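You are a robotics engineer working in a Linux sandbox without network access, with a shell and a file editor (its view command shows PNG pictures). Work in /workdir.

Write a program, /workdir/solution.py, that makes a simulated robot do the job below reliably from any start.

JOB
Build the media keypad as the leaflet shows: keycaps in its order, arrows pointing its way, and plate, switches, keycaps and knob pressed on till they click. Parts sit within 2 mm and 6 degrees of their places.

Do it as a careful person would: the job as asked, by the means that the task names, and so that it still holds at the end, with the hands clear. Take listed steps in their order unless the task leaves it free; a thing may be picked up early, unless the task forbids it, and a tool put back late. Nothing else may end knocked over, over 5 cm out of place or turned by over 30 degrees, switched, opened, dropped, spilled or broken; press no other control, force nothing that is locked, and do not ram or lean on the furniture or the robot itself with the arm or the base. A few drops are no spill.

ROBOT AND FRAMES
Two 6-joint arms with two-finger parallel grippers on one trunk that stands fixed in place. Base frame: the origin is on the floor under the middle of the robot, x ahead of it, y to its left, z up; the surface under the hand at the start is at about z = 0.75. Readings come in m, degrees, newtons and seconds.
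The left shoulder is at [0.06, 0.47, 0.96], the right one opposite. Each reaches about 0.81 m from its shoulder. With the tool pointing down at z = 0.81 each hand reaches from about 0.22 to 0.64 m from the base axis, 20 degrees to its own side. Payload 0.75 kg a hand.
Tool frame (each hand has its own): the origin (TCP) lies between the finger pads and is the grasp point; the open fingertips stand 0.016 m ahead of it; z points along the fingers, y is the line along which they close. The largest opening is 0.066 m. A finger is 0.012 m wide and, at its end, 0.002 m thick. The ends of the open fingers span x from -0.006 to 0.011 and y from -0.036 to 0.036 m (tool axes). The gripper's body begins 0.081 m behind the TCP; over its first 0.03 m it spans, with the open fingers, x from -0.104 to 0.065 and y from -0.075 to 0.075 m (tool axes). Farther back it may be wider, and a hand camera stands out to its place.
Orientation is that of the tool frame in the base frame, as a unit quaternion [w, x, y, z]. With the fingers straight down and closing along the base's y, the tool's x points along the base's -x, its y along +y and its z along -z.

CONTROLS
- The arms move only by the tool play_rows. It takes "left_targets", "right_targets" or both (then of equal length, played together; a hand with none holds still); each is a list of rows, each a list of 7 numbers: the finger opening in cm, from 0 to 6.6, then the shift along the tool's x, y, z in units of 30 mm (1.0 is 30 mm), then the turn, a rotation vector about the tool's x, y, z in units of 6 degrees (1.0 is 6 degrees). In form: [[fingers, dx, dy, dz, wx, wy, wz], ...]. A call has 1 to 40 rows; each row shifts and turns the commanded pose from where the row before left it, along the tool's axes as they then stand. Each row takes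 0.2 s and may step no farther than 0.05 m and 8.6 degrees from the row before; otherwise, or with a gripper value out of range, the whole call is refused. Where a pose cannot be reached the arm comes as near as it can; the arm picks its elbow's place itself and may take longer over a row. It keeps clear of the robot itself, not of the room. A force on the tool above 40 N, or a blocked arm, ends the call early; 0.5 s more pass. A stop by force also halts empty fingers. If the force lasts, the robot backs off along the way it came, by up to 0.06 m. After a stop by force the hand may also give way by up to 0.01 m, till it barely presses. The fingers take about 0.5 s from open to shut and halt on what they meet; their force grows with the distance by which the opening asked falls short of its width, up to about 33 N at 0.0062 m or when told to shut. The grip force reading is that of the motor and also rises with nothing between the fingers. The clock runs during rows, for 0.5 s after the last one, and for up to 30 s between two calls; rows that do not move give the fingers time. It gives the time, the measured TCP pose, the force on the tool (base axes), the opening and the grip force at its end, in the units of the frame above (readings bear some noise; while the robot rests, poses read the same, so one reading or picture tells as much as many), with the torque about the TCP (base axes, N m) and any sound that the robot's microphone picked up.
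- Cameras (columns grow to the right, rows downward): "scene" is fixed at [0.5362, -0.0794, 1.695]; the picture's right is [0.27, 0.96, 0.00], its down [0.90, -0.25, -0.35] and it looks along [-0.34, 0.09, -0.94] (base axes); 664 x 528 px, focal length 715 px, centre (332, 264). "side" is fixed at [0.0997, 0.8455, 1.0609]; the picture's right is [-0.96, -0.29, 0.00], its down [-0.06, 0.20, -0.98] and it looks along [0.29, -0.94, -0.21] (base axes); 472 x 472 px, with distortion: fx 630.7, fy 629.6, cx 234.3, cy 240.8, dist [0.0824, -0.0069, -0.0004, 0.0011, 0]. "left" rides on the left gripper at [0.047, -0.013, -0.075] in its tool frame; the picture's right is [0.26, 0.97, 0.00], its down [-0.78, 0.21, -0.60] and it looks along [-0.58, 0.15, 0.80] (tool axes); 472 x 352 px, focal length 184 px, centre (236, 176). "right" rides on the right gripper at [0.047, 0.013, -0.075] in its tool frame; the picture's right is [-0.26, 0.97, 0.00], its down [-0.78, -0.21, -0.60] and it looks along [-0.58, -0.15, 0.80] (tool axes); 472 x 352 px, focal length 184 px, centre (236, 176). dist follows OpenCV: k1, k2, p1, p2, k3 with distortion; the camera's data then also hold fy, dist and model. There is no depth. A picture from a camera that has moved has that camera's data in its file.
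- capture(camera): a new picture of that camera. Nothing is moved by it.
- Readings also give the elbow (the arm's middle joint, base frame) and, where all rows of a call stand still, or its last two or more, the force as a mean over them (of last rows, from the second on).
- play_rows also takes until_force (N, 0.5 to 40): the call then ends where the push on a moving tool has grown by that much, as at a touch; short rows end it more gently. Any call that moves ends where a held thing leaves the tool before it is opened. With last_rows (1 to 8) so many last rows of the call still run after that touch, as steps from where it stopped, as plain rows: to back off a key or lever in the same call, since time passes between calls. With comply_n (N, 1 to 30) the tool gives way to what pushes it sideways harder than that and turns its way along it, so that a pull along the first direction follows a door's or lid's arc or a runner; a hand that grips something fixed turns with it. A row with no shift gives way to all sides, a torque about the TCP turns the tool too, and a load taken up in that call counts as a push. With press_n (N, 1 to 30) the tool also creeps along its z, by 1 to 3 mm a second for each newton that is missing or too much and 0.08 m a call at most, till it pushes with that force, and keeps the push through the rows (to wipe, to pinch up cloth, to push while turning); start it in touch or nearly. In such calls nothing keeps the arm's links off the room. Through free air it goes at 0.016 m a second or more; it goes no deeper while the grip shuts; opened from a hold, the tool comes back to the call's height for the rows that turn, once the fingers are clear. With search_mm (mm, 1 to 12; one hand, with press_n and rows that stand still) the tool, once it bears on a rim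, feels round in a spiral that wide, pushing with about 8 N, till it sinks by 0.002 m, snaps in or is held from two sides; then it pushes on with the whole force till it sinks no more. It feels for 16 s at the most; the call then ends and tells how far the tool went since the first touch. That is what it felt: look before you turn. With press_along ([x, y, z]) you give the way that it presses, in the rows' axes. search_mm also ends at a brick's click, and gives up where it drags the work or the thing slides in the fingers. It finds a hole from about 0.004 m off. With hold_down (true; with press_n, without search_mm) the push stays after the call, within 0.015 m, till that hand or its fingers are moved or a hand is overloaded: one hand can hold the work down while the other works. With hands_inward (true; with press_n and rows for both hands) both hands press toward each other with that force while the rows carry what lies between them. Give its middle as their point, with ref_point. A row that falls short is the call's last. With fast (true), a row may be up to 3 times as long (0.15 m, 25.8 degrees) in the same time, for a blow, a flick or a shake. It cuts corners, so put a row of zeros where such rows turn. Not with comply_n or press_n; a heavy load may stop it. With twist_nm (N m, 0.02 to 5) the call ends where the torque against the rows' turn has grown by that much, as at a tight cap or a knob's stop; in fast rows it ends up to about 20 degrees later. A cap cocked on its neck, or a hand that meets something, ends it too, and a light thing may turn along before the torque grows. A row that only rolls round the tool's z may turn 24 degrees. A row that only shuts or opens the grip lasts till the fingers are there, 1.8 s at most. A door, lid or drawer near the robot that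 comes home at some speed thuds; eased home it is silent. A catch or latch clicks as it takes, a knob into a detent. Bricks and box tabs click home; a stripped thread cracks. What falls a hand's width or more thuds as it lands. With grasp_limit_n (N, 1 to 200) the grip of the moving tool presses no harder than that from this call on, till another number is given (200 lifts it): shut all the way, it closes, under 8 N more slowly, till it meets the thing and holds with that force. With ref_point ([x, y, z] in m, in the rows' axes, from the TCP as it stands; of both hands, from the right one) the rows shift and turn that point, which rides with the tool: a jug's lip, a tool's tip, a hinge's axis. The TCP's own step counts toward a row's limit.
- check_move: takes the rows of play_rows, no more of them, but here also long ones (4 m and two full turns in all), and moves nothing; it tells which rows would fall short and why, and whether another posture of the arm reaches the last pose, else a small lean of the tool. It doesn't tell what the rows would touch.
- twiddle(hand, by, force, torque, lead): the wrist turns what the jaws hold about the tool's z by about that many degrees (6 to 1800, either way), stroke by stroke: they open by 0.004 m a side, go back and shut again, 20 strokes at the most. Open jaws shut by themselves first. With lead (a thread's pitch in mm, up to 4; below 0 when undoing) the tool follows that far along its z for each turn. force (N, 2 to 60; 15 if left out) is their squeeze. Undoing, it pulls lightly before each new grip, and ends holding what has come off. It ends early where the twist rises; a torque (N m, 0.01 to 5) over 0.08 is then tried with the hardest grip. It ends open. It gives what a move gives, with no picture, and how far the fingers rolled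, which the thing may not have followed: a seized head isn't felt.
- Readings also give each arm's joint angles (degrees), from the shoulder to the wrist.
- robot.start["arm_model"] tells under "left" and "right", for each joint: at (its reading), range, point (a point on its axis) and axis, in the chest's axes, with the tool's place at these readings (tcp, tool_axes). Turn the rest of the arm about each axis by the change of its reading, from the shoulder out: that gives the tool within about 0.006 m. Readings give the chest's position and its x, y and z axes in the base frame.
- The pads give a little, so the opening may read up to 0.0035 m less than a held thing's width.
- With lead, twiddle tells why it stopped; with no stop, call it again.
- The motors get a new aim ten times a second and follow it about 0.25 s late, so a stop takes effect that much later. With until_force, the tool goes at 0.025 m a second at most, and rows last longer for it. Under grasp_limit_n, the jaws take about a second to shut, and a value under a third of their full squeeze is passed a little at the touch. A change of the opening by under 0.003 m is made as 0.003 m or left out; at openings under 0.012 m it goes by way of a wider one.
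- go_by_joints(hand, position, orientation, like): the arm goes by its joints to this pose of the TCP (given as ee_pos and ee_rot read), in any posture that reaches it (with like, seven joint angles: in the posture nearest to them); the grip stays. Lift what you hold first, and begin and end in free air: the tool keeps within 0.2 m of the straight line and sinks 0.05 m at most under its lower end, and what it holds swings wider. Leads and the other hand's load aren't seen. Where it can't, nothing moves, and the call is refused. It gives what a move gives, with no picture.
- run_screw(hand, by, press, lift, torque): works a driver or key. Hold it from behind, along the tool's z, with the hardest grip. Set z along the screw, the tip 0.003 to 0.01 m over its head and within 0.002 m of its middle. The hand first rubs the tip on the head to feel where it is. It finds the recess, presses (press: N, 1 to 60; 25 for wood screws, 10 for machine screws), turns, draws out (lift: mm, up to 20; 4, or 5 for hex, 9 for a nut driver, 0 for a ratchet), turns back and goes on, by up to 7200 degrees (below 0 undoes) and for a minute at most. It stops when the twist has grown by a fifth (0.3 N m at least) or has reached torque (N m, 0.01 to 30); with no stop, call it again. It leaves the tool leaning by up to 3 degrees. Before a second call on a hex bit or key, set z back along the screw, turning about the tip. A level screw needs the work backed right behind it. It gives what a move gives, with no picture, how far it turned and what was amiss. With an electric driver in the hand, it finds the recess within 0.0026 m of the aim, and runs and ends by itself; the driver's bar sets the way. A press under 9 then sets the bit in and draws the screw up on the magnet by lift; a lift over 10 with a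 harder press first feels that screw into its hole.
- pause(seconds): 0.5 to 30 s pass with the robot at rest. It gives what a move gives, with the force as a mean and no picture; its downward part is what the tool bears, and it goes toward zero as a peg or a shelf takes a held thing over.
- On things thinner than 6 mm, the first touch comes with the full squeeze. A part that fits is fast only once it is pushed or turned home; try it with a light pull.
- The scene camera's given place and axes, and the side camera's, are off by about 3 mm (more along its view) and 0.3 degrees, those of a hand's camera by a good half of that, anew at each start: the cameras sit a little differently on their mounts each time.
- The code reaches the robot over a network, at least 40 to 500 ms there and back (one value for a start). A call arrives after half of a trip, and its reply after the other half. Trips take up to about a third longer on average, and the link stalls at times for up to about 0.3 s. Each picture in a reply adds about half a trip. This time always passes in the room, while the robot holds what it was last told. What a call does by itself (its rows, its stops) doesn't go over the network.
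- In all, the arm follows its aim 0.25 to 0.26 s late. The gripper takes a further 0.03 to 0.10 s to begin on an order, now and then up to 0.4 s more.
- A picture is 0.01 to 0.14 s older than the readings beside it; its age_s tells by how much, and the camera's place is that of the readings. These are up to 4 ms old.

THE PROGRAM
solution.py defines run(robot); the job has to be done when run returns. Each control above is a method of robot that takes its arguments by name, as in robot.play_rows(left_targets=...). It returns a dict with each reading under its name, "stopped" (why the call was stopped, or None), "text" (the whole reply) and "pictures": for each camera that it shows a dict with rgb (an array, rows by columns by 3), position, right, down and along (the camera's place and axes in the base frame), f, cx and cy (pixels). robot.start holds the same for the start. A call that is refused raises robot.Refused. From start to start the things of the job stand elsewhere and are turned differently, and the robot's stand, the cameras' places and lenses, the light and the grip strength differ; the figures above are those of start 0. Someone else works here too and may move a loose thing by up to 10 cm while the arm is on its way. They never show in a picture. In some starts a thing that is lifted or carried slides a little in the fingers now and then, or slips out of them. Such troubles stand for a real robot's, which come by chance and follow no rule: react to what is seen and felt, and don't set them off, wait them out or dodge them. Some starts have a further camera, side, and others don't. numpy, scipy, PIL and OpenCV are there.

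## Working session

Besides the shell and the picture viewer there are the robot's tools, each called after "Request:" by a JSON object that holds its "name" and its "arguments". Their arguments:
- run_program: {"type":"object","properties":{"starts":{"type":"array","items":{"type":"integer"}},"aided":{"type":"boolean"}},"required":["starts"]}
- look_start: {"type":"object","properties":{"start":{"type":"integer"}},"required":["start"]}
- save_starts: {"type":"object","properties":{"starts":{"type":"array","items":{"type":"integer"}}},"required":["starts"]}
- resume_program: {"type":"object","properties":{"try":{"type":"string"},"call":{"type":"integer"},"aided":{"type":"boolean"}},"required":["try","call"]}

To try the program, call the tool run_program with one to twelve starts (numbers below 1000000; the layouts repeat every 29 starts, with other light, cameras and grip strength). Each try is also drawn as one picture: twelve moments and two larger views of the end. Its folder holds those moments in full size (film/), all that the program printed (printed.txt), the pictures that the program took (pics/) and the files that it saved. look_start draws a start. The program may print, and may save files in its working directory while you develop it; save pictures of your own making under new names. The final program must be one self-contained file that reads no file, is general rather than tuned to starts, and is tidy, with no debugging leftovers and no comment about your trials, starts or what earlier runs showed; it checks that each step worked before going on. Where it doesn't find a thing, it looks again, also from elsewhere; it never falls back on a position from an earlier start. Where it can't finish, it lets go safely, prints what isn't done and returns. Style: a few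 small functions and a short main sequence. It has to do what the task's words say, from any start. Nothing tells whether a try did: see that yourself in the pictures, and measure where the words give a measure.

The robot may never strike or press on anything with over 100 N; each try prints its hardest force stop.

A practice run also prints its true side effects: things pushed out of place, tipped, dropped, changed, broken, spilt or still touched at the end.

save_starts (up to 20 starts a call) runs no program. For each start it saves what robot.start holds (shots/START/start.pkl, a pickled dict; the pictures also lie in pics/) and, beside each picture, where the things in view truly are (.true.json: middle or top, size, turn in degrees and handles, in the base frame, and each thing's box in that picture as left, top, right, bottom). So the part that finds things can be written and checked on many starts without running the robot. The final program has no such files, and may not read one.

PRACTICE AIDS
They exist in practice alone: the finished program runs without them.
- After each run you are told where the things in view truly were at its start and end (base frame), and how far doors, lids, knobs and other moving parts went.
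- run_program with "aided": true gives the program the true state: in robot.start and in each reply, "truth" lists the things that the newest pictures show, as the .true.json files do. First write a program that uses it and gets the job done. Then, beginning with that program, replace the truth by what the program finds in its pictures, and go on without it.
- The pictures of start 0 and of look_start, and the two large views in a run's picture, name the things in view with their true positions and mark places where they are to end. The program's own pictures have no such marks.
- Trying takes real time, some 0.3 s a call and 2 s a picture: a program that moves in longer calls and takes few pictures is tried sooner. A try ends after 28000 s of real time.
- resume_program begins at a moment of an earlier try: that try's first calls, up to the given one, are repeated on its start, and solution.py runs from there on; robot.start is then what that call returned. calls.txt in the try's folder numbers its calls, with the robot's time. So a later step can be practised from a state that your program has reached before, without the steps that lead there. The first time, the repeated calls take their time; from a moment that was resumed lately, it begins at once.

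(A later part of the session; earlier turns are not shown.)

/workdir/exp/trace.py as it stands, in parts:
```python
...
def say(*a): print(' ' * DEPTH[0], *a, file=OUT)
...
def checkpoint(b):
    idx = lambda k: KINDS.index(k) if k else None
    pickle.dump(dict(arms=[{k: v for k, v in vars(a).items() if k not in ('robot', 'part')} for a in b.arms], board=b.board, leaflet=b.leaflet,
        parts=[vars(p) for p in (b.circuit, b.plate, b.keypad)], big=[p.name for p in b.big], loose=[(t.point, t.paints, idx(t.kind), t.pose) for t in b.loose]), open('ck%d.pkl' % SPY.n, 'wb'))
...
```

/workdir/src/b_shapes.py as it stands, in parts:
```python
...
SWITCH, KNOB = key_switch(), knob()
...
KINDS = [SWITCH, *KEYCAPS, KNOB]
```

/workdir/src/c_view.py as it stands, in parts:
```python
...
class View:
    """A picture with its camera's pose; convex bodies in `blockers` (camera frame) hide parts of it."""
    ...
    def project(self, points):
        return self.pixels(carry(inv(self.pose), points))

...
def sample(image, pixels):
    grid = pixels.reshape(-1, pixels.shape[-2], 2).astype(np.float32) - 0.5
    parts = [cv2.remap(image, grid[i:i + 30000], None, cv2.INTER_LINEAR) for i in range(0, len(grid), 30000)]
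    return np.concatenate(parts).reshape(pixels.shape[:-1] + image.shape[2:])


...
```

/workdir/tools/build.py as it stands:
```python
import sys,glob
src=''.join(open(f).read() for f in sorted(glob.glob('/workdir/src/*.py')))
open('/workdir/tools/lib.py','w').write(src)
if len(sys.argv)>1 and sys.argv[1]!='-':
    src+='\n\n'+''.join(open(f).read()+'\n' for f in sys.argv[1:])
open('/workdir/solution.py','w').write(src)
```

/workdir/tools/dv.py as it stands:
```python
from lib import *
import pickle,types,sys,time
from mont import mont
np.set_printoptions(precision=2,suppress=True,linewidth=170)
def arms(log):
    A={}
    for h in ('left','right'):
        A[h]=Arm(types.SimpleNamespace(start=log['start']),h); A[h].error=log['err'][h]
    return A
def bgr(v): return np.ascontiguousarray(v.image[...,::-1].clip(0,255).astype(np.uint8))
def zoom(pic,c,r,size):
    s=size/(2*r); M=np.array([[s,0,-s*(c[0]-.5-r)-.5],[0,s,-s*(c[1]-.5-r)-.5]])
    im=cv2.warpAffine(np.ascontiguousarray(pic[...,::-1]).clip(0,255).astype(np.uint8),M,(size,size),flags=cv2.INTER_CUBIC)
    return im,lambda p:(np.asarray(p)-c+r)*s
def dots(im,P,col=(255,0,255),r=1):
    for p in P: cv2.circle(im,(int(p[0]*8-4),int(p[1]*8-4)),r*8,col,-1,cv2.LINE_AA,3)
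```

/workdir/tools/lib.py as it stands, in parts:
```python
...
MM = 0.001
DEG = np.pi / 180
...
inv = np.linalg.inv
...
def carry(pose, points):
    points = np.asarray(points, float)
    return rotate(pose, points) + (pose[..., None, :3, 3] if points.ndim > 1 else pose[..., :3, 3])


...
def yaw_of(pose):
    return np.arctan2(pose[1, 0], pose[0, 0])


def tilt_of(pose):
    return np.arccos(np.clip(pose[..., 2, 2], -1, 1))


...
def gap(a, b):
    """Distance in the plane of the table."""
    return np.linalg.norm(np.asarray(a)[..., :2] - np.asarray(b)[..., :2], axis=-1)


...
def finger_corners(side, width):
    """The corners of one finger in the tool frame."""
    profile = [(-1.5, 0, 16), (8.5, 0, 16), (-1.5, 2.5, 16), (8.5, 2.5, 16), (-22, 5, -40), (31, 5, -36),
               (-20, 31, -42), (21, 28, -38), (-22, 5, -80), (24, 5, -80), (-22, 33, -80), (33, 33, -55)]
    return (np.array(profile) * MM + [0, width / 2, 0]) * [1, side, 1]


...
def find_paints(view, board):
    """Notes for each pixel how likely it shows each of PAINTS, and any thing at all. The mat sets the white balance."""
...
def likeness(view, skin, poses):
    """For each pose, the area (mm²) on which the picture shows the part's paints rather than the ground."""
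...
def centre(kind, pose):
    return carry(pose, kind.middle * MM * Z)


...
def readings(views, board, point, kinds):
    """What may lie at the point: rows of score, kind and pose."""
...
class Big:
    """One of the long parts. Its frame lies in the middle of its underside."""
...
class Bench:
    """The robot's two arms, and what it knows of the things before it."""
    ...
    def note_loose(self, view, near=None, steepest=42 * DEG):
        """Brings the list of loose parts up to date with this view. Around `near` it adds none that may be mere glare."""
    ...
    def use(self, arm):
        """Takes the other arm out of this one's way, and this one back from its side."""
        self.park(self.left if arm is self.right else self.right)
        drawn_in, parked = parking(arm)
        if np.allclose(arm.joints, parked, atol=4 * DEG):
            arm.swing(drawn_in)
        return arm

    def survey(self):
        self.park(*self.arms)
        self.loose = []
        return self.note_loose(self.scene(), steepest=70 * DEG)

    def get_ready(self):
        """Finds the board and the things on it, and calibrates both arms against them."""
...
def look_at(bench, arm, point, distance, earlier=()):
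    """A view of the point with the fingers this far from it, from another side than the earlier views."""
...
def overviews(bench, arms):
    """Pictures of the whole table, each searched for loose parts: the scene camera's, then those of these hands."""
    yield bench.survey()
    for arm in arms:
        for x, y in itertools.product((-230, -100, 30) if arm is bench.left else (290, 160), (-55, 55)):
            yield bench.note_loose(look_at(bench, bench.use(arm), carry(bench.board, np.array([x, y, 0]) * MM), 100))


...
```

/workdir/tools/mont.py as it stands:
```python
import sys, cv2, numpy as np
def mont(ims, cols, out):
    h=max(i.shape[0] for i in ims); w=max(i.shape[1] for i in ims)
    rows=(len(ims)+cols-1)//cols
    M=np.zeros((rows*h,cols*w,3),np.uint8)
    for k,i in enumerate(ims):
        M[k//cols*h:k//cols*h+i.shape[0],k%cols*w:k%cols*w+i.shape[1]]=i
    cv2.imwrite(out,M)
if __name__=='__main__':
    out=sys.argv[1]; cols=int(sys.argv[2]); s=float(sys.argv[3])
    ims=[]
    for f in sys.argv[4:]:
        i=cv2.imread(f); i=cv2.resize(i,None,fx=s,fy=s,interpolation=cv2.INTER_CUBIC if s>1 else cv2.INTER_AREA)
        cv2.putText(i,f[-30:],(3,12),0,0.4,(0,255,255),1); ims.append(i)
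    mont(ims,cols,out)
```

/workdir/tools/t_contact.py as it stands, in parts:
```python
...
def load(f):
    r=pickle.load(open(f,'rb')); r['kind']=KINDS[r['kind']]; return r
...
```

View /workdir/tmp/a.png

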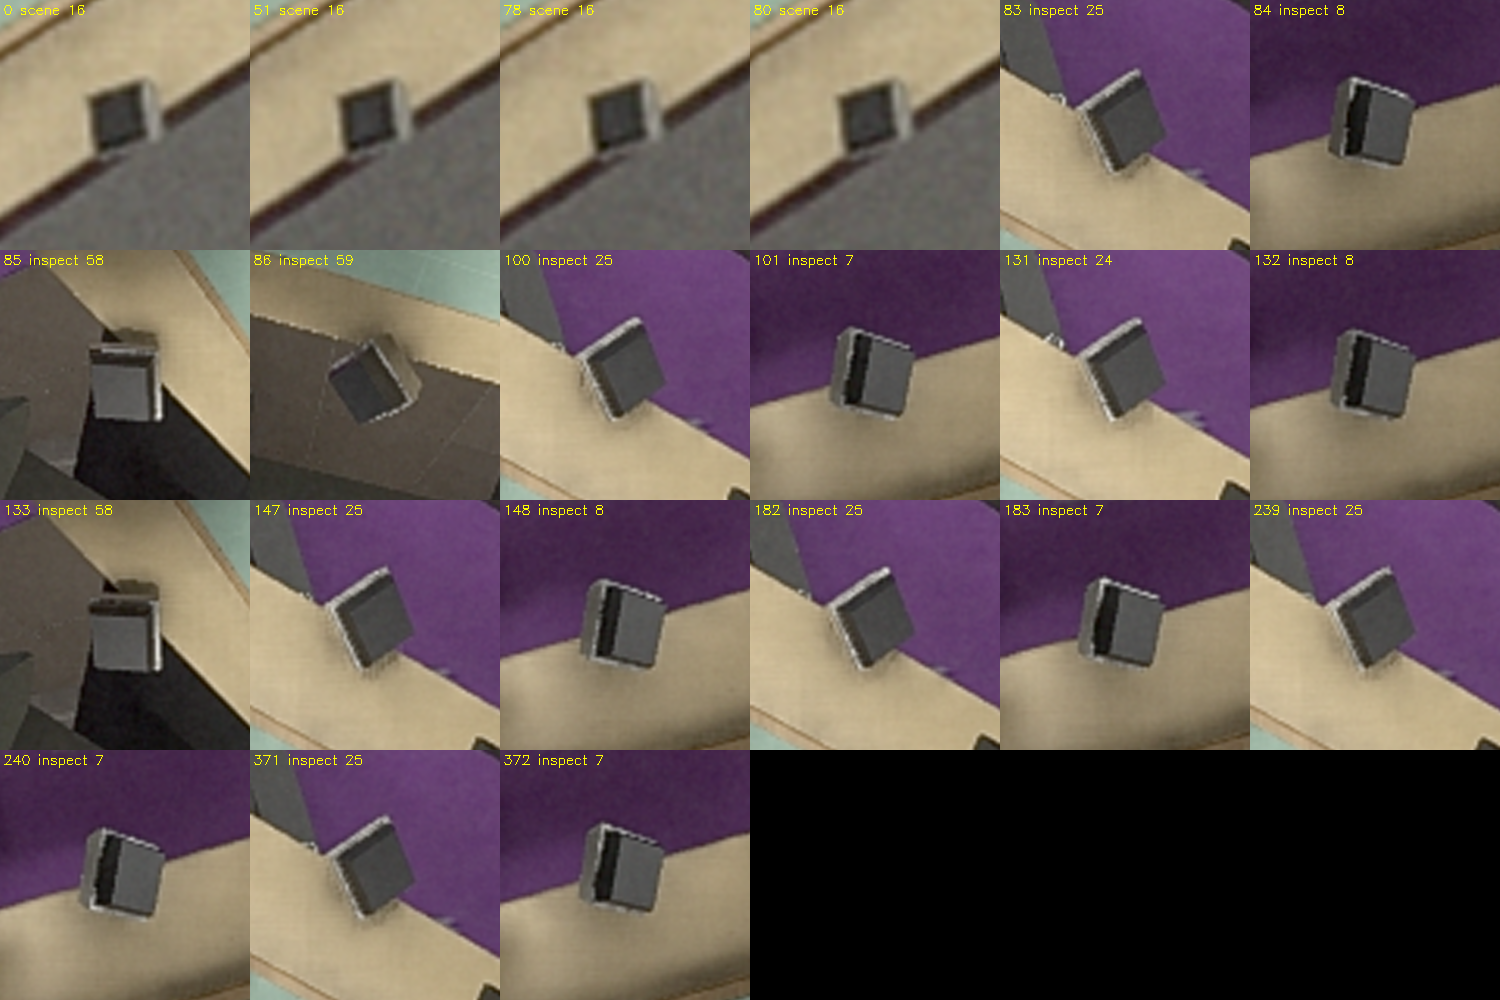

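```bash
cd /workdir; sed -n 76,175p src/b_shapes.py | cut -c1-190; cat tools/t_insp3.py; cat tools/t_miss.py; ls runs/068_start358 | tr '\n' ' '
```

```text
HUES = dict(blue=(-0.45, 0.5), green=(-0.62, -0.5), yellow=(0.2, -0.95), red=(0.9, -0.05), orange=(0.68, -0.34))
PAINTS = list(HUES) + ["white", "black", "ground"]
INKS = dict(white=(0.33, 0.33, 0.33), black=(-1, 0, 0), orange=(1, 0, -1))      # how a mark stands out in log red, green, blue


def within(outline, points):
    sides, offsets = np.roll(outline, -1, 0) - outline, points[:, None, :2] - outline
    return (sides[:, 0] * offsets[..., 1] >= sides[:, 1] * offsets[..., 0]).all(1)


def face(outline, z, up, paint, marks=(), spacing=1.0):
    """Rows of point, normal times area and paint for a level face that bears marks (outline, paint)."""
    grid = np.stack(np.meshgrid(*[np.arange(-11.5, 12) * spacing] * 2), -1).reshape(-1, 2)
    grid = grid[within(outline, grid)]
    paints = np.full(len(grid), PAINTS.index(paint))
    for shape, ink in marks:
        paints[within(shape, grid)] = PAINTS.index(ink)
    return np.c_[at_height(grid, z), np.tile(up * Z * spacing ** 2, (len(grid), 1)), paints]


def walls(lower, z0, upper, z1, paint):
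    """Rows like those of `face`, for the walls between two outlines."""
    low, high, rows = at_height(lower, z0), at_height(upper, z1), []
    for i in range(len(low)):
        along, up = (low[i] - low[i - 1] + high[i] - high[i - 1]) / 2 / MM, (high[i] - low[i]) / MM
        counts = [int(np.linalg.norm(side) / 1.3) + 1 for side in (along, up)]
        for u, v in itertools.product(*[(np.arange(count) + 0.5) / count for count in counts]):
            point = (1 - v) * (u * low[i] + (1 - u) * low[i - 1]) + v * (u * high[i] + (1 - u) * high[i - 1])
            rows.append([*point, *np.cross(along, up) / np.prod(counts), PAINTS.index(paint)])
    return np.array(rows)


def arrow(back, tip, half):
    return np.array([[back, -half], [tip, 0], [back, half]])[::1 if tip > back else -1]


@dataclass(eq=False)
class Kind:
    """A kind of small part. Its frame lies in the middle of its underside, with x toward the knob's end."""
    name: str
    edges: np.ndarray
    skin: np.ndarray
    marked: np.ndarray      # the face that bears its mark
    aliases: np.ndarray     # the turns of it that only the mark tells apart
    corners: np.ndarray
    width: float
    middle: float           # the height of its middle
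    rests: tuple            # the tilts at which it lies still
    turns: int              # in how many ways it fits its place
    hold: float             # the height of the fingertips on it when it is fitted
    entry: float            # how far above its seat it meets the keypad
    play: float             # how far from its seat it may look once it has entered
    seat: float             # the height of its seat over the underside of the case
    top: float              # the height of the face on which it may be pressed


PROPPED = 100               # the tilt of a keycap that stands on its side, which it does only against a wall


def keycap(colour, ink, symbol, turns):
    body = oblong(18.1), 0, oblong(15.6), 9
    top = face(body[2], 9, 1, colour, [(mark, ink) for mark in symbol])
    edges = [solid(*body, 1.5), rim(oblong(16), 0, 2.5, -Z), rim(disc(5.5, corners=8), 1, 1, -Z)]
    return Kind(colour + " keycap", np.vstack(edges + [rim(mark, 9, 1.5) for mark in symbol]),
                np.vstack([walls(*body, colour), face(body[0], 0, -1, colour), top]), top, QUARTER_TURNS[:4 // turns],
                np.vstack([at_height(*body[:2]), at_height(*body[2:])]), width=18, middle=4.5, rests=(0, PROPPED, 180),
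                turns=turns, hold=2, entry=4.5, play=2.3, seat=31.1, top=9)


def key_switch():
    base, lid, stem = (oblong(12.6), 0, oblong(14.6), 5), (oblong(15.6), 5.2, oblong(13.2), 11.7), (oblong(4), 11.7, oblong(4), 15)
    top = face(lid[2], 11.7, 1, "white", [(oblong(6.2), "orange")])
    edges = [solid(*lid, 1.5), rim(oblong(6.2), 11.8, 1.5), rim(base[0], 0, 1.5, -Z)]
    skin = [walls(*base, "black"), face(base[0], 0, -1, "black"), walls(*lid, "white"), walls(*stem, "orange"), top]
    corners = [at_height(*level) for level in (base[:2], lid[:2], lid[2:], (disc(4.2, corners=4), 15))]
    return Kind("switch", np.vstack(edges), np.vstack(skin), top, QUARTER_TURNS[:1], np.vstack(corners), width=15.6, middle=7,
                rests=(0, 73, 104, 146), turns=4, hold=7.8, entry=5, play=4.6, seat=20.6, top=12)


def knob():
    body = disc(22), 0, disc(22.1), 15.7
    underside = face(body[0], 0, -1, "yellow", [(disc(6.5), "black")], 1.5)
    skin = [walls(*body, "yellow"), face(body[2], 15.7, 1, "yellow", spacing=1.5), underside]
    return Kind("knob", np.vstack([solid(*body, 1.8, True), rim(disc(6.5, corners=10), 0, 1, -Z)]), np.vstack(skin), underside,
                np.array([np.eye(4), shift(15.7 * MM * Z) @ about(Y, np.pi)]),
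                np.vstack([at_height(*body[:2]), at_height(*body[2:])]), width=22, middle=8, rests=(0, 90, 180),
                turns=24, hold=4, entry=12, play=5, seat=26.6, top=15.7)


SWITCH, KNOB = key_switch(), knob()
KEYCAPS = [keycap("blue", "white", [arrow(5.2, 0, 4.3), arrow(0, -5.2, 4.3)], 1),
           keycap("green", "white", [arrow(-3.5, 4.7, 4.6)], 1),
           keycap("yellow", "black", [arrow(-5.2, 0, 4.3), arrow(0, 5.2, 4.3)], 1),
           keycap("white", "black", [oblong(7.2)], 4),
           keycap("red", "white", [disc(8)], 4)]
KINDS = [SWITCH, *KEYCAPS, KNOB]


from dv import *
S=pickle.load(open('/workdir/tmp/insp.pkl','rb'))
s=[s for s in S if s['run']==sys.argv[1] and s['i']==int(sys.argv[2])][0]
views=[]
for pic,C,T,w in s['views']:
    v=View(pic,C,[carry(inv(C)@T,finger_corners(side,w)) for side in (-1,1)]); find_paints(v,s['board']); views.append(v)
r=sorted(readings(views,s['board'],s['point'],[SWITCH,KEYCAPS[3]]),key=lambda x:-x[0])
print(s['truth'],s['point'])
for a,k,p in r[:14]: print(k.name,round(a,2),(centre(k,p)/MM).round(1),round(yaw_of(p)/DEG),round(tilt_of(p)/DEG),[round(likeness(v,k.skin,p[None])[0]) for v in views],mark_contrast(views,k,[p,p]))
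best=[x for x in r if x[1] is KEYCAPS[3] and upright(x[2])][0]
ims=[]
for v in views:
    c=v.project(s['point']); im,f=zoom(v.image,c,35,450); ims.append(im.copy()); dots(im,f(seen_edges(v,best[1].edges,inv(v.pose)@best[2])[1])); ims.append(im)
    ims.append(zoom(v.shares[...,[5,7,6]]*255,c,35,450)[0])
mont(ims,3,'/workdir/tmp/a.png')
from dv import *
# run checkpoint picture
d='/workdir/runs/'+sys.argv[1]
S=pickle.load(open(d+'/ck%s.pkl'%sys.argv[2],'rb')); P=pickle.load(open(d+'/pics.pkl','rb'))
b=Bench.__new__(Bench); b.board,b.leaflet=S['board'],S['leaflet']; parts=b.circuit,b.plate,b.keypad=[Big(**x) for x in S['parts']]; b.big=[p for p in parts if p.name in S['big']]
ims=[]
for i in map(int,sys.argv[3:]):
    b.loose=[]; v=View(P[i][1],P[i][2]); b.note_loose(v,steepest=70*DEG)
    print(i,P[i][0])
    for t in b.loose: print((t.point/MM).round(), t.paints.round(2), [round(resemblance(k,t.paints),2) for k in KINDS])
    tr=[t for t in P[i][5] if 'knob' in t['name']][0]; c=v.project(np.array(tr['centre'])); print(PAINTS, paints_at(v,np.array(tr['centre'])+np.mgrid[-4:5:2,-4:5:2,0:1].reshape(3,-1).T*MM))
    ims+=[zoom(v.image,c,50,400)[0], zoom(np.dstack([v.cover*255]*3),c,50,400)[0]]
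mont(ims,4,'/workdir/tmp/a.png')
calls.txt ck1137.pkl ck127.pkl ck1328.pkl ck1541.pkl ck170.pkl ck1733.pkl ck217.pkl ck245.pkl ck310.pkl ck495.pkl ck50.pkl ck707.pkl ck81.pkl ck939.pkl film film.png out.txt pics pics.pkl printed.txt solution.py 
```

```bash
cd /workdir/tools; cat > t_edge2.py <<'E'
from dv import *
d='/workdir/runs/'+sys.argv[1]
S=pickle.load(open(d+'/ck%s.pkl'%sys.argv[2],'rb')); P=pickle.load(open(d+'/pics.pkl','rb')); pt=np.array(eval(sys.argv[3]))
b=Bench.__new__(Bench); b.board,b.leaflet=S['board'],S['leaflet']; parts=b.circuit,b.plate,b.keypad=[Big(**x) for x in S['parts']]; b.big=[p for p in parts if p.name in S['big']]
print('leaflet frame',carry(inv(b.leaflet),pt)/MM,'board',carry(inv(b.board),pt)/MM)
ims=[];V=[]
for i in map(int,sys.argv[4:]):
    tag,pic,C,T,w,*_=P[i]
    b.loose=[]; v=View(pic,C,[] if T is None else [carry(inv(C)@T,finger_corners(s,w)) for s in (-1,1)]); b.note_loose(v,steepest=70*DEG); 
    if T is not None: V.append(v)
    print(i,tag,[(t.point/MM).round() for t in b.loose if gap(t.point,pt)<.03])
    c=v.project(pt); r=int(.035*v.focal/np.linalg.norm(C[:3,3]-pt))
    ims+=[zoom(255*(v.image/255)**.7,c,r,300)[0], zoom(v.shares[...,[5,7,6]]*255,c,r,300)[0], zoom(np.dstack([v.cover*255]*3),c,r,300)[0]]
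mont(ims,6,'/workdir/tmp/a.png')
for n in range(2,len(V)+1):
    r=sorted(readings(V[:n],b.board,pt,KINDS),key=lambda x:-x[0])
    for a,k,p in r[:4]+[x for x in r if x[1] is SWITCH and tilt_of(x[2])>125*DEG]: print(n,k.name,round(a,2),(centre(k,p)/MM).round(1),round(yaw_of(p)/DEG),round(tilt_of(p)/DEG),[round(likeness(v,k.skin,p[None])[0]) for v in V[:n]])
E
python3 t_edge2.py 068_start358 495 '[.207,.302,.757]' 0 51 83 84 85 86
```

```text
leaflet frame [ -94.98 -269.3    -4.  ] board [ -94.98 -135.3    -4.  ]
0 scene []
51 scene []
83 inspect []
84 inspect []
85 inspect []
86 inspect []
2 switch 0.28 [206.8 301.5 757.5] 63 104 [0, 22]
2 switch 0.27 [206.7 301.5 757.5] 64 104 [1, 22]
2 switch 0.27 [206.3 302.4 757.8] 141 146 [1, 19]
2 switch 0.26 [206.3 302.3 757.8] 141 146 [1, 19]
2 switch 0.27 [206.3 302.4 757.8] 141 146 [1, 19]
2 switch 0.26 [206.3 302.3 757.8] 141 146 [1, 19]
2 switch 0.21 [207.1 301.5 758.2] 61 160 [3, 15]
2 switch 0.16 [206.8 302.3 758. ] -28 146 [5, 16]
3 switch 0.28 [206.5 301.1 757.6] 65 104 [3, 19, -8]
3 switch 0.27 [205.9 301.6 757. ] 150 0 [0, 22, -6]
3 white keycap 0.27 [203.6 302.7 754.6] -126 0 [-1, 20, -28]
3 switch 0.27 [206.2 301.2 757.6] 67 104 [5, 18, -7]
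3 switch 0.24 [206.  302.4 757.8] 147 146 [0, 16, -6]
3 switch 0.24 [206.  302.3 757.8] 146 146 [0, 18, -6]
3 switch 0.06 [206.  302.1 759.4] -25 132 [1, 17, -4]
4 white keycap 0.26 [202.8 302.2 754.6] -126 1 [2, 16, -21, -85]
4 switch 0.24 [205.9 301.6 757.1] -118 1 [0, 23, -7, -66]
4 white keycap 0.24 [203.3 302.1 754.6] -126 1 [3, 18, -22, -88]
4 switch 0.24 [206.3 301.6 757.6] 64 104 [7, 18, -6, -56]
4 switch 0.21 [205.8 302.2 757.8] 146 146 [0, 18, -6, -32]
4 switch 0.21 [206.4 301.6 757.8] 147 147 [1, 21, -6, -38]
```

View /workdir/tmp/a.png

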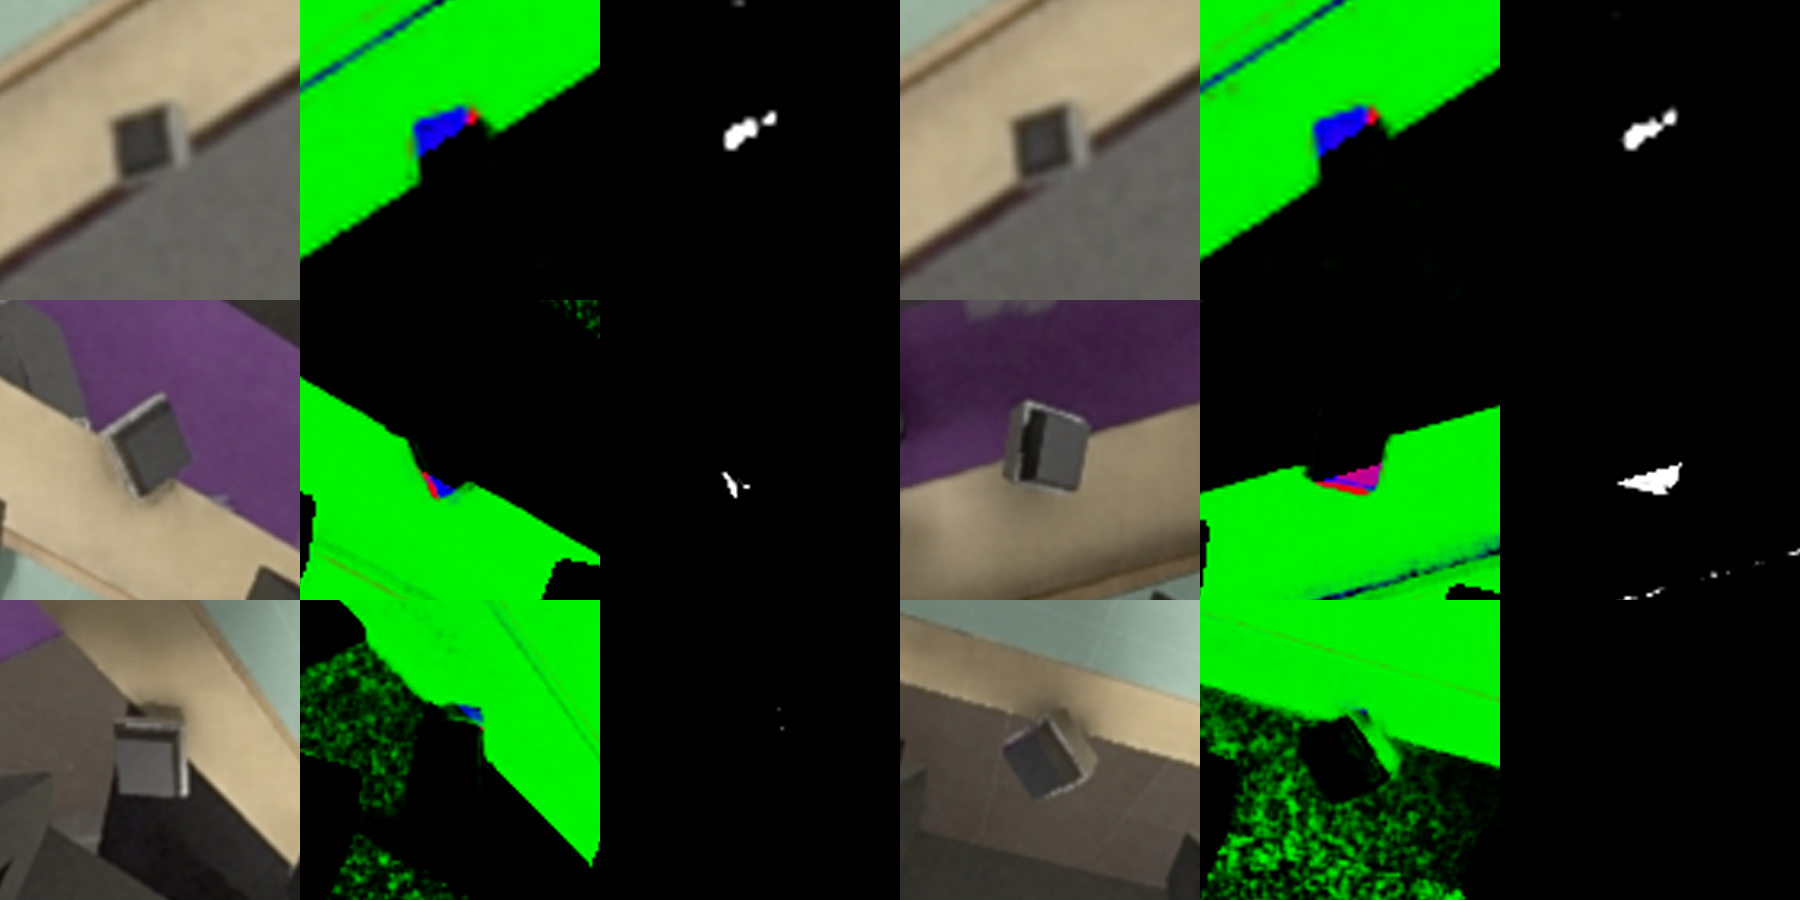

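```bash
cd /workdir; sed -n 80,140p exp/trace.py | cut -c1-220; cat > exp/e31.py <<'E'
def main(robot):
    b = Bench(robot); b.get_ready(); checkpoint(b); b.survey(); sets = []
    spots = [np.array(t['centre']) for t in SPY.truth if t['name'] in ('key switch', 'keycap') and t['centre'][2] < .76]
    spots += [carry(b.leaflet, np.array([x, -266, -5]) * MM) for x in (-200, -20, 80, 180, 330)]
    for p in spots:
        left, right = [gap(p, arm.shoulder) for arm in b.arms]
        arm = b.use(b.left if left < max(0.58, right) else b.right); views = []; n = len(PICS)
        try:
            for k in range(4): views.append(look_at(b, arm, p + [.003, 0, 0], 50, views))
        except Trouble as e: say('T', e)
        sets.append((p, list(range(n, len(PICS)))))
    n = len(PICS)
    for v in overviews(b, b.arms): pass
    pickle.dump((sets, n), open('sets.pkl', 'wb'))
E
python3 tools/build.py exp/trace.py exp/e31.py
cd tools; cat > t_edge3.py <<'E'
from dv import *
import glob
for d in sorted(glob.glob('/workdir/runs/06[78]_*')):
    ck=sorted(glob.glob(d+'/ck*.pkl'),key=lambda f:int(f.split('ck')[-1][:-4]))[0]
    S=pickle.load(open(ck,'rb')); P=pickle.load(open(d+'/pics.pkl','rb')); v=View(P[0][1]); find_paints(v,S['board']); g=v.shares[...,-1]; out=[]
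    for x in (-200,-50,100,250,340):
        ys=np.arange(-290,-250,.5); pts=np.stack(np.broadcast_arrays(x+np.arange(-10,11,2)[:,None],ys,-11),-1)*MM
        prof=sample(v.image.mean(2),v.project(carry(S['leaflet'],pts))).mean(0); out.append(ys[np.argmax(np.gradient(prof))])
    for y in (-230,-100,0):
        xs=np.arange(340,385,.5); pts=np.stack(np.broadcast_arrays(xs,y+np.arange(-10,11,2)[:,None],-11),-1)*MM
        prof=sample(v.image.mean(2),v.project(carry(S['leaflet'],pts))).mean(0); out.append(xs[np.argmin(np.gradient(prof))])
    print(d[-3:],np.array(out),(inv(S['board'])@S['leaflet'])[:2,3].round(3),round(yaw_of(inv(S['board'])@S['leaflet'])/DEG,1))
E
python3 t_edge3.py
```

```text
Arm.slide = slide
settle_ = Arm.settle
def settle(a, goal, *r):
    n = SPY.n; settle_(a, goal, *r); say('settle', SPY.n - n, fmt(inv(goal) @ a.pose))
Arm.settle = settle
push_ = Arm.push
def push(a, rest, force, rows=4):
    push_(a, rest, force, rows); say('push', force, fmt(inv(a.true_pose(rest)) @ a.pose), 'F', a.force)
Arm.push = push
grip_ = Arm.set_grip
def set_grip(a, width, **k):
    grip_(a, width, **k)
    if width == 0: say('width', a.width)
Arm.set_grip = set_grip
seat_ = look_at_seat
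def look_at_seat(bench, seat, give):
    pose = seat_(bench, seat, give); a = bench.left; say('seen', (inv(pose @ seat) @ a.pose @ a.held)[:3, 3] / MM, 'hold %.1f' % (carry(inv(a.held), FINGERTIP)[2] / MM)); return pose
main_ = run
def run(robot):
    global SPY
    SPY = Spy(robot)
    try: globals().get('main', main_)(SPY)
    except (Trouble, Enough) as e: print('GAVE UP', e)
    except Exception: say(traceback.format_exc()); print(traceback.format_exc().strip().split('\n')[-1])
    say('end #%d t%.0f cpu %.0f pics %d' % (SPY.n, SPY.t, time.process_time(), len(PICS))); print('end #%d' % SPY.n)
    pickle.dump(PICS, open('pics.pkl', 'wb'))
340 [-269.5 -269.5 -269.5 -269.  -269.   358.5  358.5  358.5] [0.   0.14] 0.0
341 [-270.  -270.5 -270.5 -270.  -270.   357.5  375.5  345. ] [-0.    0.14] 0.0
342 [-270.  -270.  -270.  -270.  -270.   363.5  363.5  363.5] [0.   0.14] 0.0
343 [-270.5 -270.  -270.  -275.  -270.   360.   360.   360. ] [-0.    0.14] 2.0
344 [-258.  -266.  -277.  -256.  -252.   355.   374.5  379.5] [-0.01  0.14] -1.5
345 [-270.5 -270.5 -270.  -270.  -270.   360.5  360.   360. ] [0.   0.13] -0.0
346 [-267.5 -265.5 -264.  -262.5 -262.   358.   357.   356. ] [0.01 0.14] -0.0
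347 [-266.5 -267.  -267.  -267.  -267.   356.   356.   356. ] [0.   0.13] 0.0
348 [-269.5 -269.5 -269.5 -269.5 -269.5  359.5  360.   359.5] [0.   0.13] -0.0
349 [-266.5 -266.5 -267.5 -267.5 -268.   358.   358.5  359. ] [-0.01  0.13] -1.0
350 [-267.  -267.  -267.5 -267.5 -267.5  360.5  360.5  360.5] [0.   0.13] -0.0
351 [-269.5 -270.  -270.5 -271.  -271.   359.5  359.5  359.5] [0.01 0.14] -2.0
352 [-269.  -269.5 -270.  -271.  -271.   359.   359.5  360. ] [0.02 0.14] -2.0
353 [-268.5 -268.  -268.  -268.  -268.   360.   360.   360. ] [0.   0.13] -0.0
354 [-272.  -272.  -272.5 -272.5 -272.5  362.   362.5  363.5] [-0.    0.14] -0.0
355 [-268.  -268.  -268.  -268.5 -268.5  361.   361.   360.5] [-0.    0.13] -0.0
357 [-255.  -255.5 -256.5 -257.  -257.5  361.5  362.   362. ] [0.01 0.14] -1.5
358 [-269.5 -269.5 -269.5 -270.  -269.5  357.5  357.5  357.5] [-0.    0.13] 0.0
359 [-268.5 -268.5 -268.5 -268.5 -268.   359.   359.   359. ] [0.   0.13] 0.0
360 [-269.  -269.  -269.  -269.  -269.   362.   361.5  361.5] [-0.    0.13] 0.0
361 [-269.5 -270.  -270.  -270.  -270.   360.   359.5  359. ] [0.   0.13] -0.0
362 [-269.5 -269.5 -269.5 -270.  -270.   359.   359.5  360. ] [0.   0.13] 0.0
363 [-270.  -269.5 -269.5 -269.5 -269.5  360.   359.   359.5] [0.   0.13] 0.0
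365 [-277.5 -273.5 -269.  -264.  -261.5  378.   374.   370.5] [-0.    0.14] -3.0
```

Request:
{"name": "run_program", "arguments": {"starts": [10,39,68,97,126,155,184,358], "aided": true}}

```text
start 10: the program ran to its end; ended at 223 s after 182 calls; force stops 0; side effects: none; picture: runs/072_start10/film.png
truly, at the start (base frame, m): keypad case middle [0.32, 0.224, 0.774], turned -5.0 degrees; keypad circuit board middle [0.385, 0.405, 0.779], turned -90.0 degrees; switch plate middle [0.295, 0.405, 0.771], turned -90.0 degrees; key switch middle [0.205, 0.303, 0.757], turned 154.0 degrees; key switch middle [0.42, 0.113, 0.768], turned 42.0 degrees; key switch middle [0.371, -0.063, 0.768], turned -171.0 degrees; key switch middle [0.32, 0.022, 0.768], turned 154.0 degrees; key switch middle [0.412, 0.012, 0.768], turned 44.0 degrees; keycap middle [0.344, 0.107, 0.765], turned -144.0 degrees; keycap middle [0.299, 0.168, 0.765], turned 63.0 degrees; keycap middle [0.336, -0.065, 0.765], turned 21.0 degrees; keycap middle [0.209, -0.053, 0.754], turned 170.0 degrees; keycap middle [0.432, 0.075, 0.765], turned 110.0 degrees; knurled knob middle [0.353, 0.152, 0.769], turned -95.0 degrees; project board middle [0.34, 0.21, 0.759], turned -90.0 degrees; steel parts dish middle [0.38, 0.61, 0.771], turned 0.0 degrees
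truly, at the end (base frame, m): keypad case middle [0.32, 0.224, 0.774], turned -5.0 degrees; keypad circuit board middle [0.385, 0.405, 0.779], turned -90.0 degrees; switch plate middle [0.295, 0.405, 0.771], turned -90.0 degrees; key switch middle [0.205, 0.303, 0.757], turned 154.0 degrees; key switch middle [0.42, 0.113, 0.768], turned 42.0 degrees; key switch middle [0.371, -0.063, 0.768], turned -171.0 degrees; key switch middle [0.32, 0.022, 0.768], turned 154.0 degrees; key switch middle [0.412, 0.012, 0.768], turned 44.0 degrees; keycap middle [0.344, 0.107, 0.765], turned -144.0 degrees; keycap middle [0.299, 0.168, 0.765], turned 63.0 degrees; keycap middle [0.336, -0.065, 0.765], turned 21.0 degrees; keycap middle [0.209, -0.053, 0.754], turned 170.0 degrees; keycap middle [0.432, 0.075, 0.765], turned 110.0 degrees; knurled knob middle [0.353, 0.152, 0.769], turned -95.0 degrees; project board middle [0.34, 0.21, 0.759], turned -90.0 degrees; precision screwdriver middle [0.573, -0.072, 0.756], turned -6.0 degrees
end #182

start 39: the program ran to its end; ended at 229 s after 182 calls; force stops 0; side effects: none; picture: runs/072_start39/film.png
truly, at the start (base frame, m): keypad case middle [0.32, 0.224, 0.774], turned -5.0 degrees; keypad circuit board middle [0.385, 0.405, 0.779], turned -90.0 degrees; switch plate middle [0.295, 0.405, 0.771], turned -90.0 degrees; key switch middle [0.205, 0.303, 0.757], turned 154.0 degrees; key switch middle [0.42, 0.113, 0.768], turned 42.0 degrees; key switch middle [0.371, -0.063, 0.768], turned -171.0 degrees; key switch middle [0.32, 0.022, 0.768], turned 154.0 degrees; key switch middle [0.412, 0.012, 0.768], turned 44.0 degrees; keycap middle [0.344, 0.107, 0.765], turned -144.0 degrees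; keycap middle [0.299, 0.168, 0.765], turned 63.0 degrees; keycap middle [0.336, -0.065, 0.765], turned 21.0 degrees; keycap middle [0.209, -0.053, 0.754], turned 170.0 degrees; keycap middle [0.432, 0.075, 0.765], turned 110.0 degrees; knurled knob middle [0.353, 0.152, 0.769], turned -95.0 degrees; project board middle [0.34, 0.21, 0.759], turned -90.0 degrees; leaflet middle [0.568, 0.21, 0.883], turned -90.0 degrees
truly, at the end (base frame, m): keypad case middle [0.32, 0.224, 0.774], turned -5.0 degrees; keypad circuit board middle [0.385, 0.405, 0.779], turned -90.0 degrees; switch plate middle [0.295, 0.405, 0.771], turned -90.0 degrees; key switch middle [0.205, 0.303, 0.757], turned 154.0 degrees; key switch middle [0.42, 0.113, 0.768], turned 42.0 degrees; key switch middle [0.371, -0.063, 0.768], turned -171.0 degrees; key switch middle [0.32, 0.022, 0.768], turned 154.0 degrees; key switch middle [0.412, 0.012, 0.768], turned 44.0 degrees; keycap middle [0.344, 0.107, 0.765], turned -144.0 degrees; keycap middle [0.299, 0.168, 0.765], turned 63.0 degrees; keycap middle [0.336, -0.065, 0.765], turned 21.0 degrees; keycap middle [0.432, 0.075, 0.765], turned 110.0 degrees; knurled knob middle [0.353, 0.152, 0.769], turned -95.0 degrees; project board middle [0.34, 0.21, 0.759], turned -90.0 degrees; precision screwdriver middle [0.573, -0.072, 0.756], turned -6.0 degrees; leaflet middle [0.568, 0.21, 0.883], turned -90.0 degrees
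end #182

start 68: the program ran to its end; ended at 259 s after 182 calls; force stops 0; side effects: none; picture: runs/072_start68/film.png
truly, at the start (base frame, m): keypad case middle [0.32, 0.224, 0.774], turned -5.0 degrees; keypad circuit board middle [0.385, 0.405, 0.779], turned -90.0 degrees; switch plate middle [0.295, 0.405, 0.771], turned -90.0 degrees; key switch middle [0.205, 0.303, 0.757], turned 154.0 degrees; key switch middle [0.42, 0.113, 0.768], turned 42.0 degrees; key switch middle [0.371, -0.063, 0.768], turned -171.0 degrees; key switch middle [0.32, 0.022, 0.768], turned 154.0 degrees; key switch middle [0.412, 0.012, 0.768], turned 44.0 degrees; keycap middle [0.344, 0.107, 0.765], turned -144.0 degrees; keycap middle [0.299, 0.168, 0.765], turned 63.0 degrees; keycap middle [0.336, -0.065, 0.765], turned 21.0 degrees; keycap middle [0.209, -0.053, 0.754], turned 170.0 degrees; keycap middle [0.432, 0.075, 0.765], turned 110.0 degrees; knurled knob middle [0.353, 0.152, 0.769], turned -95.0 degrees; project board middle [0.34, 0.21, 0.759], turned -90.0 degrees; leaflet middle [0.568, 0.21, 0.883], turned -90.0 degrees
truly, at the end (base frame, m): keypad case middle [0.32, 0.224, 0.774], turned -5.0 degrees; keypad circuit board middle [0.385, 0.405, 0.779], turned -90.0 degrees; switch plate middle [0.295, 0.405, 0.771], turned -90.0 degrees; key switch middle [0.205, 0.303, 0.757], turned 154.0 degrees; key switch middle [0.42, 0.113, 0.768], turned 42.0 degrees; key switch middle [0.371, -0.063, 0.768], turned -171.0 degrees; key switch middle [0.32, 0.022, 0.768], turned 154.0 degrees; key switch middle [0.412, 0.012, 0.768], turned 44.0 degrees; keycap middle [0.344, 0.107, 0.765], turned -144.0 degrees; keycap middle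 [0.299, 0.168, 0.765], turned 63.0 degrees; keycap middle [0.336, -0.065, 0.765], turned 21.0 degrees; keycap middle [0.209, -0.053, 0.754], turned 170.0 degrees; keycap middle [0.432, 0.075, 0.765], turned 110.0 degrees; knurled knob middle [0.353, 0.152, 0.769], turned -95.0 degrees; project board middle [0.34, 0.21, 0.759], turned -90.0 degrees; precision screwdriver middle [0.573, -0.072, 0.756], turned -6.0 degrees
end #182

start 97: the program ran to its end; ended at 268 s after 182 calls; force stops 0; side effects: none; picture: runs/072_start97/film.png
truly, at the start (base frame, m): keypad case middle [0.32, 0.224, 0.774], turned -4.0 degrees; keypad circuit board middle [0.385, 0.405, 0.779], turned -90.0 degrees; switch plate middle [0.295, 0.405, 0.771], turned -90.0 degrees; key switch middle [0.205, 0.303, 0.757], turned 154.0 degrees; key switch middle [0.42, 0.113, 0.768], turned 42.0 degrees; key switch middle [0.371, -0.063, 0.768], turned -171.0 degrees; key switch middle [0.32, 0.022, 0.768], turned 154.0 degrees; key switch middle [0.412, 0.012, 0.768], turned 44.0 degrees; keycap middle [0.344, 0.107, 0.765], turned -144.0 degrees; keycap middle [0.299, 0.168, 0.765], turned 63.0 degrees; keycap middle [0.336, -0.065, 0.765], turned 21.0 degrees; keycap middle [0.209, -0.053, 0.754], turned 170.0 degrees; keycap middle [0.432, 0.075, 0.765], turned 110.0 degrees; knurled knob middle [0.353, 0.152, 0.769], turned -95.0 degrees; project board middle [0.34, 0.21, 0.759], turned -90.0 degrees; leaflet middle [0.568, 0.21, 0.883], turned -90.0 degrees
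truly, at the end (base frame, m): keypad case middle [0.32, 0.224, 0.774], turned -4.0 degrees; keypad circuit board middle [0.385, 0.405, 0.779], turned -90.0 degrees; switch plate middle [0.295, 0.405, 0.771], turned -90.0 degrees; key switch middle [0.205, 0.303, 0.757], turned 154.0 degrees; key switch middle [0.42, 0.113, 0.768], turned 42.0 degrees; key switch middle [0.371, -0.063, 0.768], turned -171.0 degrees; key switch middle [0.32, 0.022, 0.768], turned 154.0 degrees; key switch middle [0.412, 0.012, 0.768], turned 44.0 degrees; keycap middle [0.344, 0.107, 0.765], turned -144.0 degrees; keycap middle [0.299, 0.168, 0.765], turned 63.0 degrees; keycap middle [0.336, -0.065, 0.765], turned 21.0 degrees; keycap middle [0.209, -0.053, 0.754], turned 170.0 degrees; keycap middle [0.432, 0.075, 0.765], turned 110.0 degrees; knurled knob middle [0.353, 0.152, 0.769], turned -95.0 degrees; precision screwdriver middle [0.573, -0.071, 0.756], turned -6.0 degrees; precision screwdriver middle [0.583, -0.104, 0.756], turned 3.0 degrees
end #182

start 126: the program ran to its end; ended at 225 s after 182 calls; force stops 0; side effects: none; picture: runs/072_start126/film.png
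truly, at the start (base frame, m): keypad case middle [0.32, 0.224, 0.774], turned -4.0 degrees; keypad circuit board middle [0.385, 0.405, 0.779], turned -90.0 degrees; switch plate middle [0.295, 0.405, 0.771], turned -90.0 degrees; key switch middle [0.205, 0.303, 0.757], turned 154.0 degrees; key switch middle [0.42, 0.113, 0.768], turned 42.0 degrees; key switch middle [0.371, -0.063, 0.768], turned -171.0 degrees; key switch middle [0.32, 0.022, 0.768], turned 154.0 degrees; key switch middle [0.412, 0.012, 0.768], turned 44.0 degrees; keycap middle [0.344, 0.107, 0.765], turned -144.0 degrees; keycap middle [0.299, 0.168, 0.765], turned 63.0 degrees; keycap middle [0.336, -0.065, 0.765], turned 21.0 degrees; keycap middle [0.209, -0.053, 0.754], turned 170.0 degrees; keycap middle [0.432, 0.075, 0.765], turned 110.0 degrees; knurled knob middle [0.353, 0.152, 0.769], turned -95.0 degrees; project board middle [0.34, 0.21, 0.759], turned -90.0 degrees; leaflet middle [0.568, 0.21, 0.883], turned -90.0 degrees
truly, at the end (base frame, m): keypad case middle [0.32, 0.224, 0.774], turned -4.0 degrees; keypad circuit board middle [0.385, 0.405, 0.779], turned -90.0 degrees; switch plate middle [0.295, 0.405, 0.771], turned -90.0 degrees; key switch middle [0.205, 0.303, 0.757], turned 154.0 degrees; key switch middle [0.42, 0.113, 0.768], turned 42.0 degrees; key switch middle [0.371, -0.063, 0.768], turned -171.0 degrees; key switch middle [0.32, 0.022, 0.768], turned 154.0 degrees; key switch middle [0.412, 0.012, 0.768], turned 44.0 degrees; keycap middle [0.344, 0.107, 0.765], turned -144.0 degrees; keycap middle [0.299, 0.168, 0.765], turned 63.0 degrees; keycap middle [0.336, -0.065, 0.765], turned 21.0 degrees; keycap middle [0.209, -0.053, 0.754], turned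 170.0 degrees; keycap middle [0.432, 0.075, 0.765], turned 110.0 degrees; knurled knob middle [0.353, 0.152, 0.769], turned -95.0 degrees; project board middle [0.34, 0.21, 0.759], turned -90.0 degrees; precision screwdriver middle [0.573, -0.071, 0.756], turned -6.0 degrees
end #182

start 155: the program ran to its end; ended at 290 s after 182 calls; force stops 0; side effects: none; picture: runs/072_start155/film.png
truly, at the start (base frame, m): keypad case middle [0.32, 0.224, 0.774], turned -4.0 degrees; keypad circuit board middle [0.385, 0.405, 0.779], turned -90.0 degrees; switch plate middle [0.295, 0.405, 0.771], turned -90.0 degrees; key switch middle [0.205, 0.303, 0.757], turned 154.0 degrees; key switch middle [0.42, 0.113, 0.768], turned 42.0 degrees; key switch middle [0.371, -0.063, 0.768], turned -171.0 degrees; key switch middle [0.32, 0.022, 0.768], turned 154.0 degrees; key switch middle [0.412, 0.012, 0.768], turned 44.0 degrees; keycap middle [0.344, 0.107, 0.765], turned -144.0 degrees; keycap middle [0.299, 0.168, 0.765], turned 63.0 degrees; keycap middle [0.336, -0.065, 0.765], turned 21.0 degrees; keycap middle [0.209, -0.053, 0.754], turned 170.0 degrees; keycap middle [0.432, 0.075, 0.765], turned 110.0 degrees; knurled knob middle [0.353, 0.152, 0.769], turned -95.0 degrees; project board middle [0.34, 0.21, 0.759], turned -90.0 degrees; leaflet middle [0.568, 0.21, 0.883], turned -90.0 degrees
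truly, at the end (base frame, m): keypad case middle [0.32, 0.224, 0.774], turned -4.0 degrees; keypad circuit board middle [0.385, 0.405, 0.779], turned -90.0 degrees; switch plate middle [0.295, 0.405, 0.771], turned -90.0 degrees; key switch middle [0.205, 0.303, 0.757], turned 154.0 degrees; key switch middle [0.42, 0.113, 0.768], turned 42.0 degrees; key switch middle [0.371, -0.063, 0.768], turned -171.0 degrees; key switch middle [0.32, 0.022, 0.768], turned 154.0 degrees; key switch middle [0.412, 0.012, 0.768], turned 44.0 degrees; keycap middle [0.344, 0.107, 0.765], turned -144.0 degrees; keycap middle [0.299, 0.168, 0.765], turned 63.0 degrees; keycap middle [0.336, -0.065, 0.765], turned 21.0 degrees; keycap middle [0.209, -0.053, 0.754], turned 170.0 degrees; keycap middle [0.432, 0.075, 0.765], turned 110.0 degrees; knurled knob middle [0.353, 0.152, 0.769], turned -95.0 degrees; project board middle [0.34, 0.21, 0.759], turned -90.0 degrees; precision screwdriver middle [0.573, -0.071, 0.756], turned -6.0 degrees
end #182

start 184: the program ran to its end; ended at 219 s after 182 calls; force stops 0; side effects: none; picture: runs/072_start184/film.png
truly, at the start (base frame, m): keypad case middle [0.32, 0.224, 0.774], turned -4.0 degrees; keypad circuit board middle [0.385, 0.405, 0.779], turned -90.0 degrees; switch plate middle [0.295, 0.405, 0.771], turned -90.0 degrees; key switch middle [0.205, 0.303, 0.757], turned 154.0 degrees; key switch middle [0.42, 0.113, 0.768], turned 42.0 degrees; key switch middle [0.371, -0.063, 0.768], turned -171.0 degrees; key switch middle [0.32, 0.022, 0.768], turned 154.0 degrees; key switch middle [0.412, 0.012, 0.768], turned 44.0 degrees; keycap middle [0.344, 0.107, 0.765], turned -144.0 degrees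; keycap middle [0.299, 0.168, 0.765], turned 63.0 degrees; keycap middle [0.336, -0.065, 0.765], turned 21.0 degrees; keycap middle [0.209, -0.053, 0.754], turned 170.0 degrees; keycap middle [0.432, 0.075, 0.765], turned 110.0 degrees; knurled knob middle [0.353, 0.152, 0.769], turned -95.0 degrees; precision screwdriver middle [0.573, -0.071, 0.756], turned -6.0 degrees; project board middle [0.34, 0.21, 0.759], turned -90.0 degrees
truly, at the end (base frame, m): keypad case middle [0.32, 0.224, 0.774], turned -4.0 degrees; keypad circuit board middle [0.385, 0.405, 0.779], turned -90.0 degrees; switch plate middle [0.295, 0.405, 0.771], turned -90.0 degrees; key switch middle [0.205, 0.303, 0.757], turned 154.0 degrees; key switch middle [0.42, 0.113, 0.768], turned 42.0 degrees; key switch middle [0.371, -0.063, 0.768], turned -171.0 degrees; key switch middle [0.32, 0.022, 0.768], turned 154.0 degrees; key switch middle [0.412, 0.012, 0.768], turned 44.0 degrees; keycap middle [0.344, 0.107, 0.765], turned -144.0 degrees; keycap middle [0.299, 0.168, 0.765], turned 63.0 degrees; keycap middle [0.336, -0.065, 0.765], turned 21.0 degrees; keycap middle [0.209, -0.053, 0.754], turned 170.0 degrees; keycap middle [0.432, 0.075, 0.765], turned 110.0 degrees; knurled knob middle [0.353, 0.152, 0.769], turned -95.0 degrees; project board middle [0.34, 0.21, 0.759], turned -90.0 degrees; precision screwdriver middle [0.573, -0.071, 0.756], turned -6.0 degrees
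end #182

start 358: the program ran to its end; ended at 311 s after 182 calls; force stops 0; side effects: none; picture: runs/072_start358/film.png
truly, at the start (base frame, m): keypad case middle [0.32, 0.224, 0.774], turned -5.0 degrees; keypad circuit board middle [0.385, 0.405, 0.779], turned -90.0 degrees; switch plate middle [0.295, 0.405, 0.771], turned -90.0 degrees; key switch middle [0.205, 0.303, 0.757], turned 154.0 degrees; key switch middle [0.42, 0.113, 0.768], turned 42.0 degrees; key switch middle [0.371, -0.063, 0.768], turned -171.0 degrees; key switch middle [0.32, 0.022, 0.768], turned 154.0 degrees; key switch middle [0.412, 0.012, 0.768], turned 44.0 degrees; keycap middle [0.344, 0.107, 0.765], turned -144.0 degrees; keycap middle [0.299, 0.168, 0.765], turned 63.0 degrees; keycap middle [0.336, -0.065, 0.765], turned 21.0 degrees; keycap middle [0.209, -0.053, 0.754], turned 170.0 degrees; keycap middle [0.432, 0.075, 0.765], turned 110.0 degrees; knurled knob middle [0.353, 0.152, 0.769], turned -95.0 degrees; project board middle [0.34, 0.21, 0.759], turned -90.0 degrees; steel parts dish middle [0.38, 0.61, 0.771], turned 0.0 degrees
truly, at the end (base frame, m): keypad case middle [0.32, 0.224, 0.774], turned -5.0 degrees; keypad circuit board middle [0.385, 0.405, 0.779], turned -90.0 degrees; switch plate middle [0.295, 0.405, 0.771], turned -90.0 degrees; key switch middle [0.205, 0.303, 0.757], turned 154.0 degrees; key switch middle [0.42, 0.113, 0.768], turned 42.0 degrees; key switch middle [0.371, -0.063, 0.768], turned -171.0 degrees; key switch middle [0.32, 0.022, 0.768], turned 154.0 degrees; key switch middle [0.412, 0.012, 0.768], turned 44.0 degrees; keycap middle [0.344, 0.107, 0.765], turned -144.0 degrees; keycap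 middle [0.299, 0.168, 0.765], turned 63.0 degrees; keycap middle [0.336, -0.065, 0.765], turned 21.0 degrees; keycap middle [0.209, -0.053, 0.754], turned 170.0 degrees; keycap middle [0.432, 0.075, 0.765], turned 110.0 degrees; knurled knob middle [0.353, 0.152, 0.769], turned -95.0 degrees; project board middle [0.34, 0.21, 0.759], turned -90.0 degrees; leaflet middle [0.568, 0.21, 0.883], turned -90.0 degrees
end #182
```

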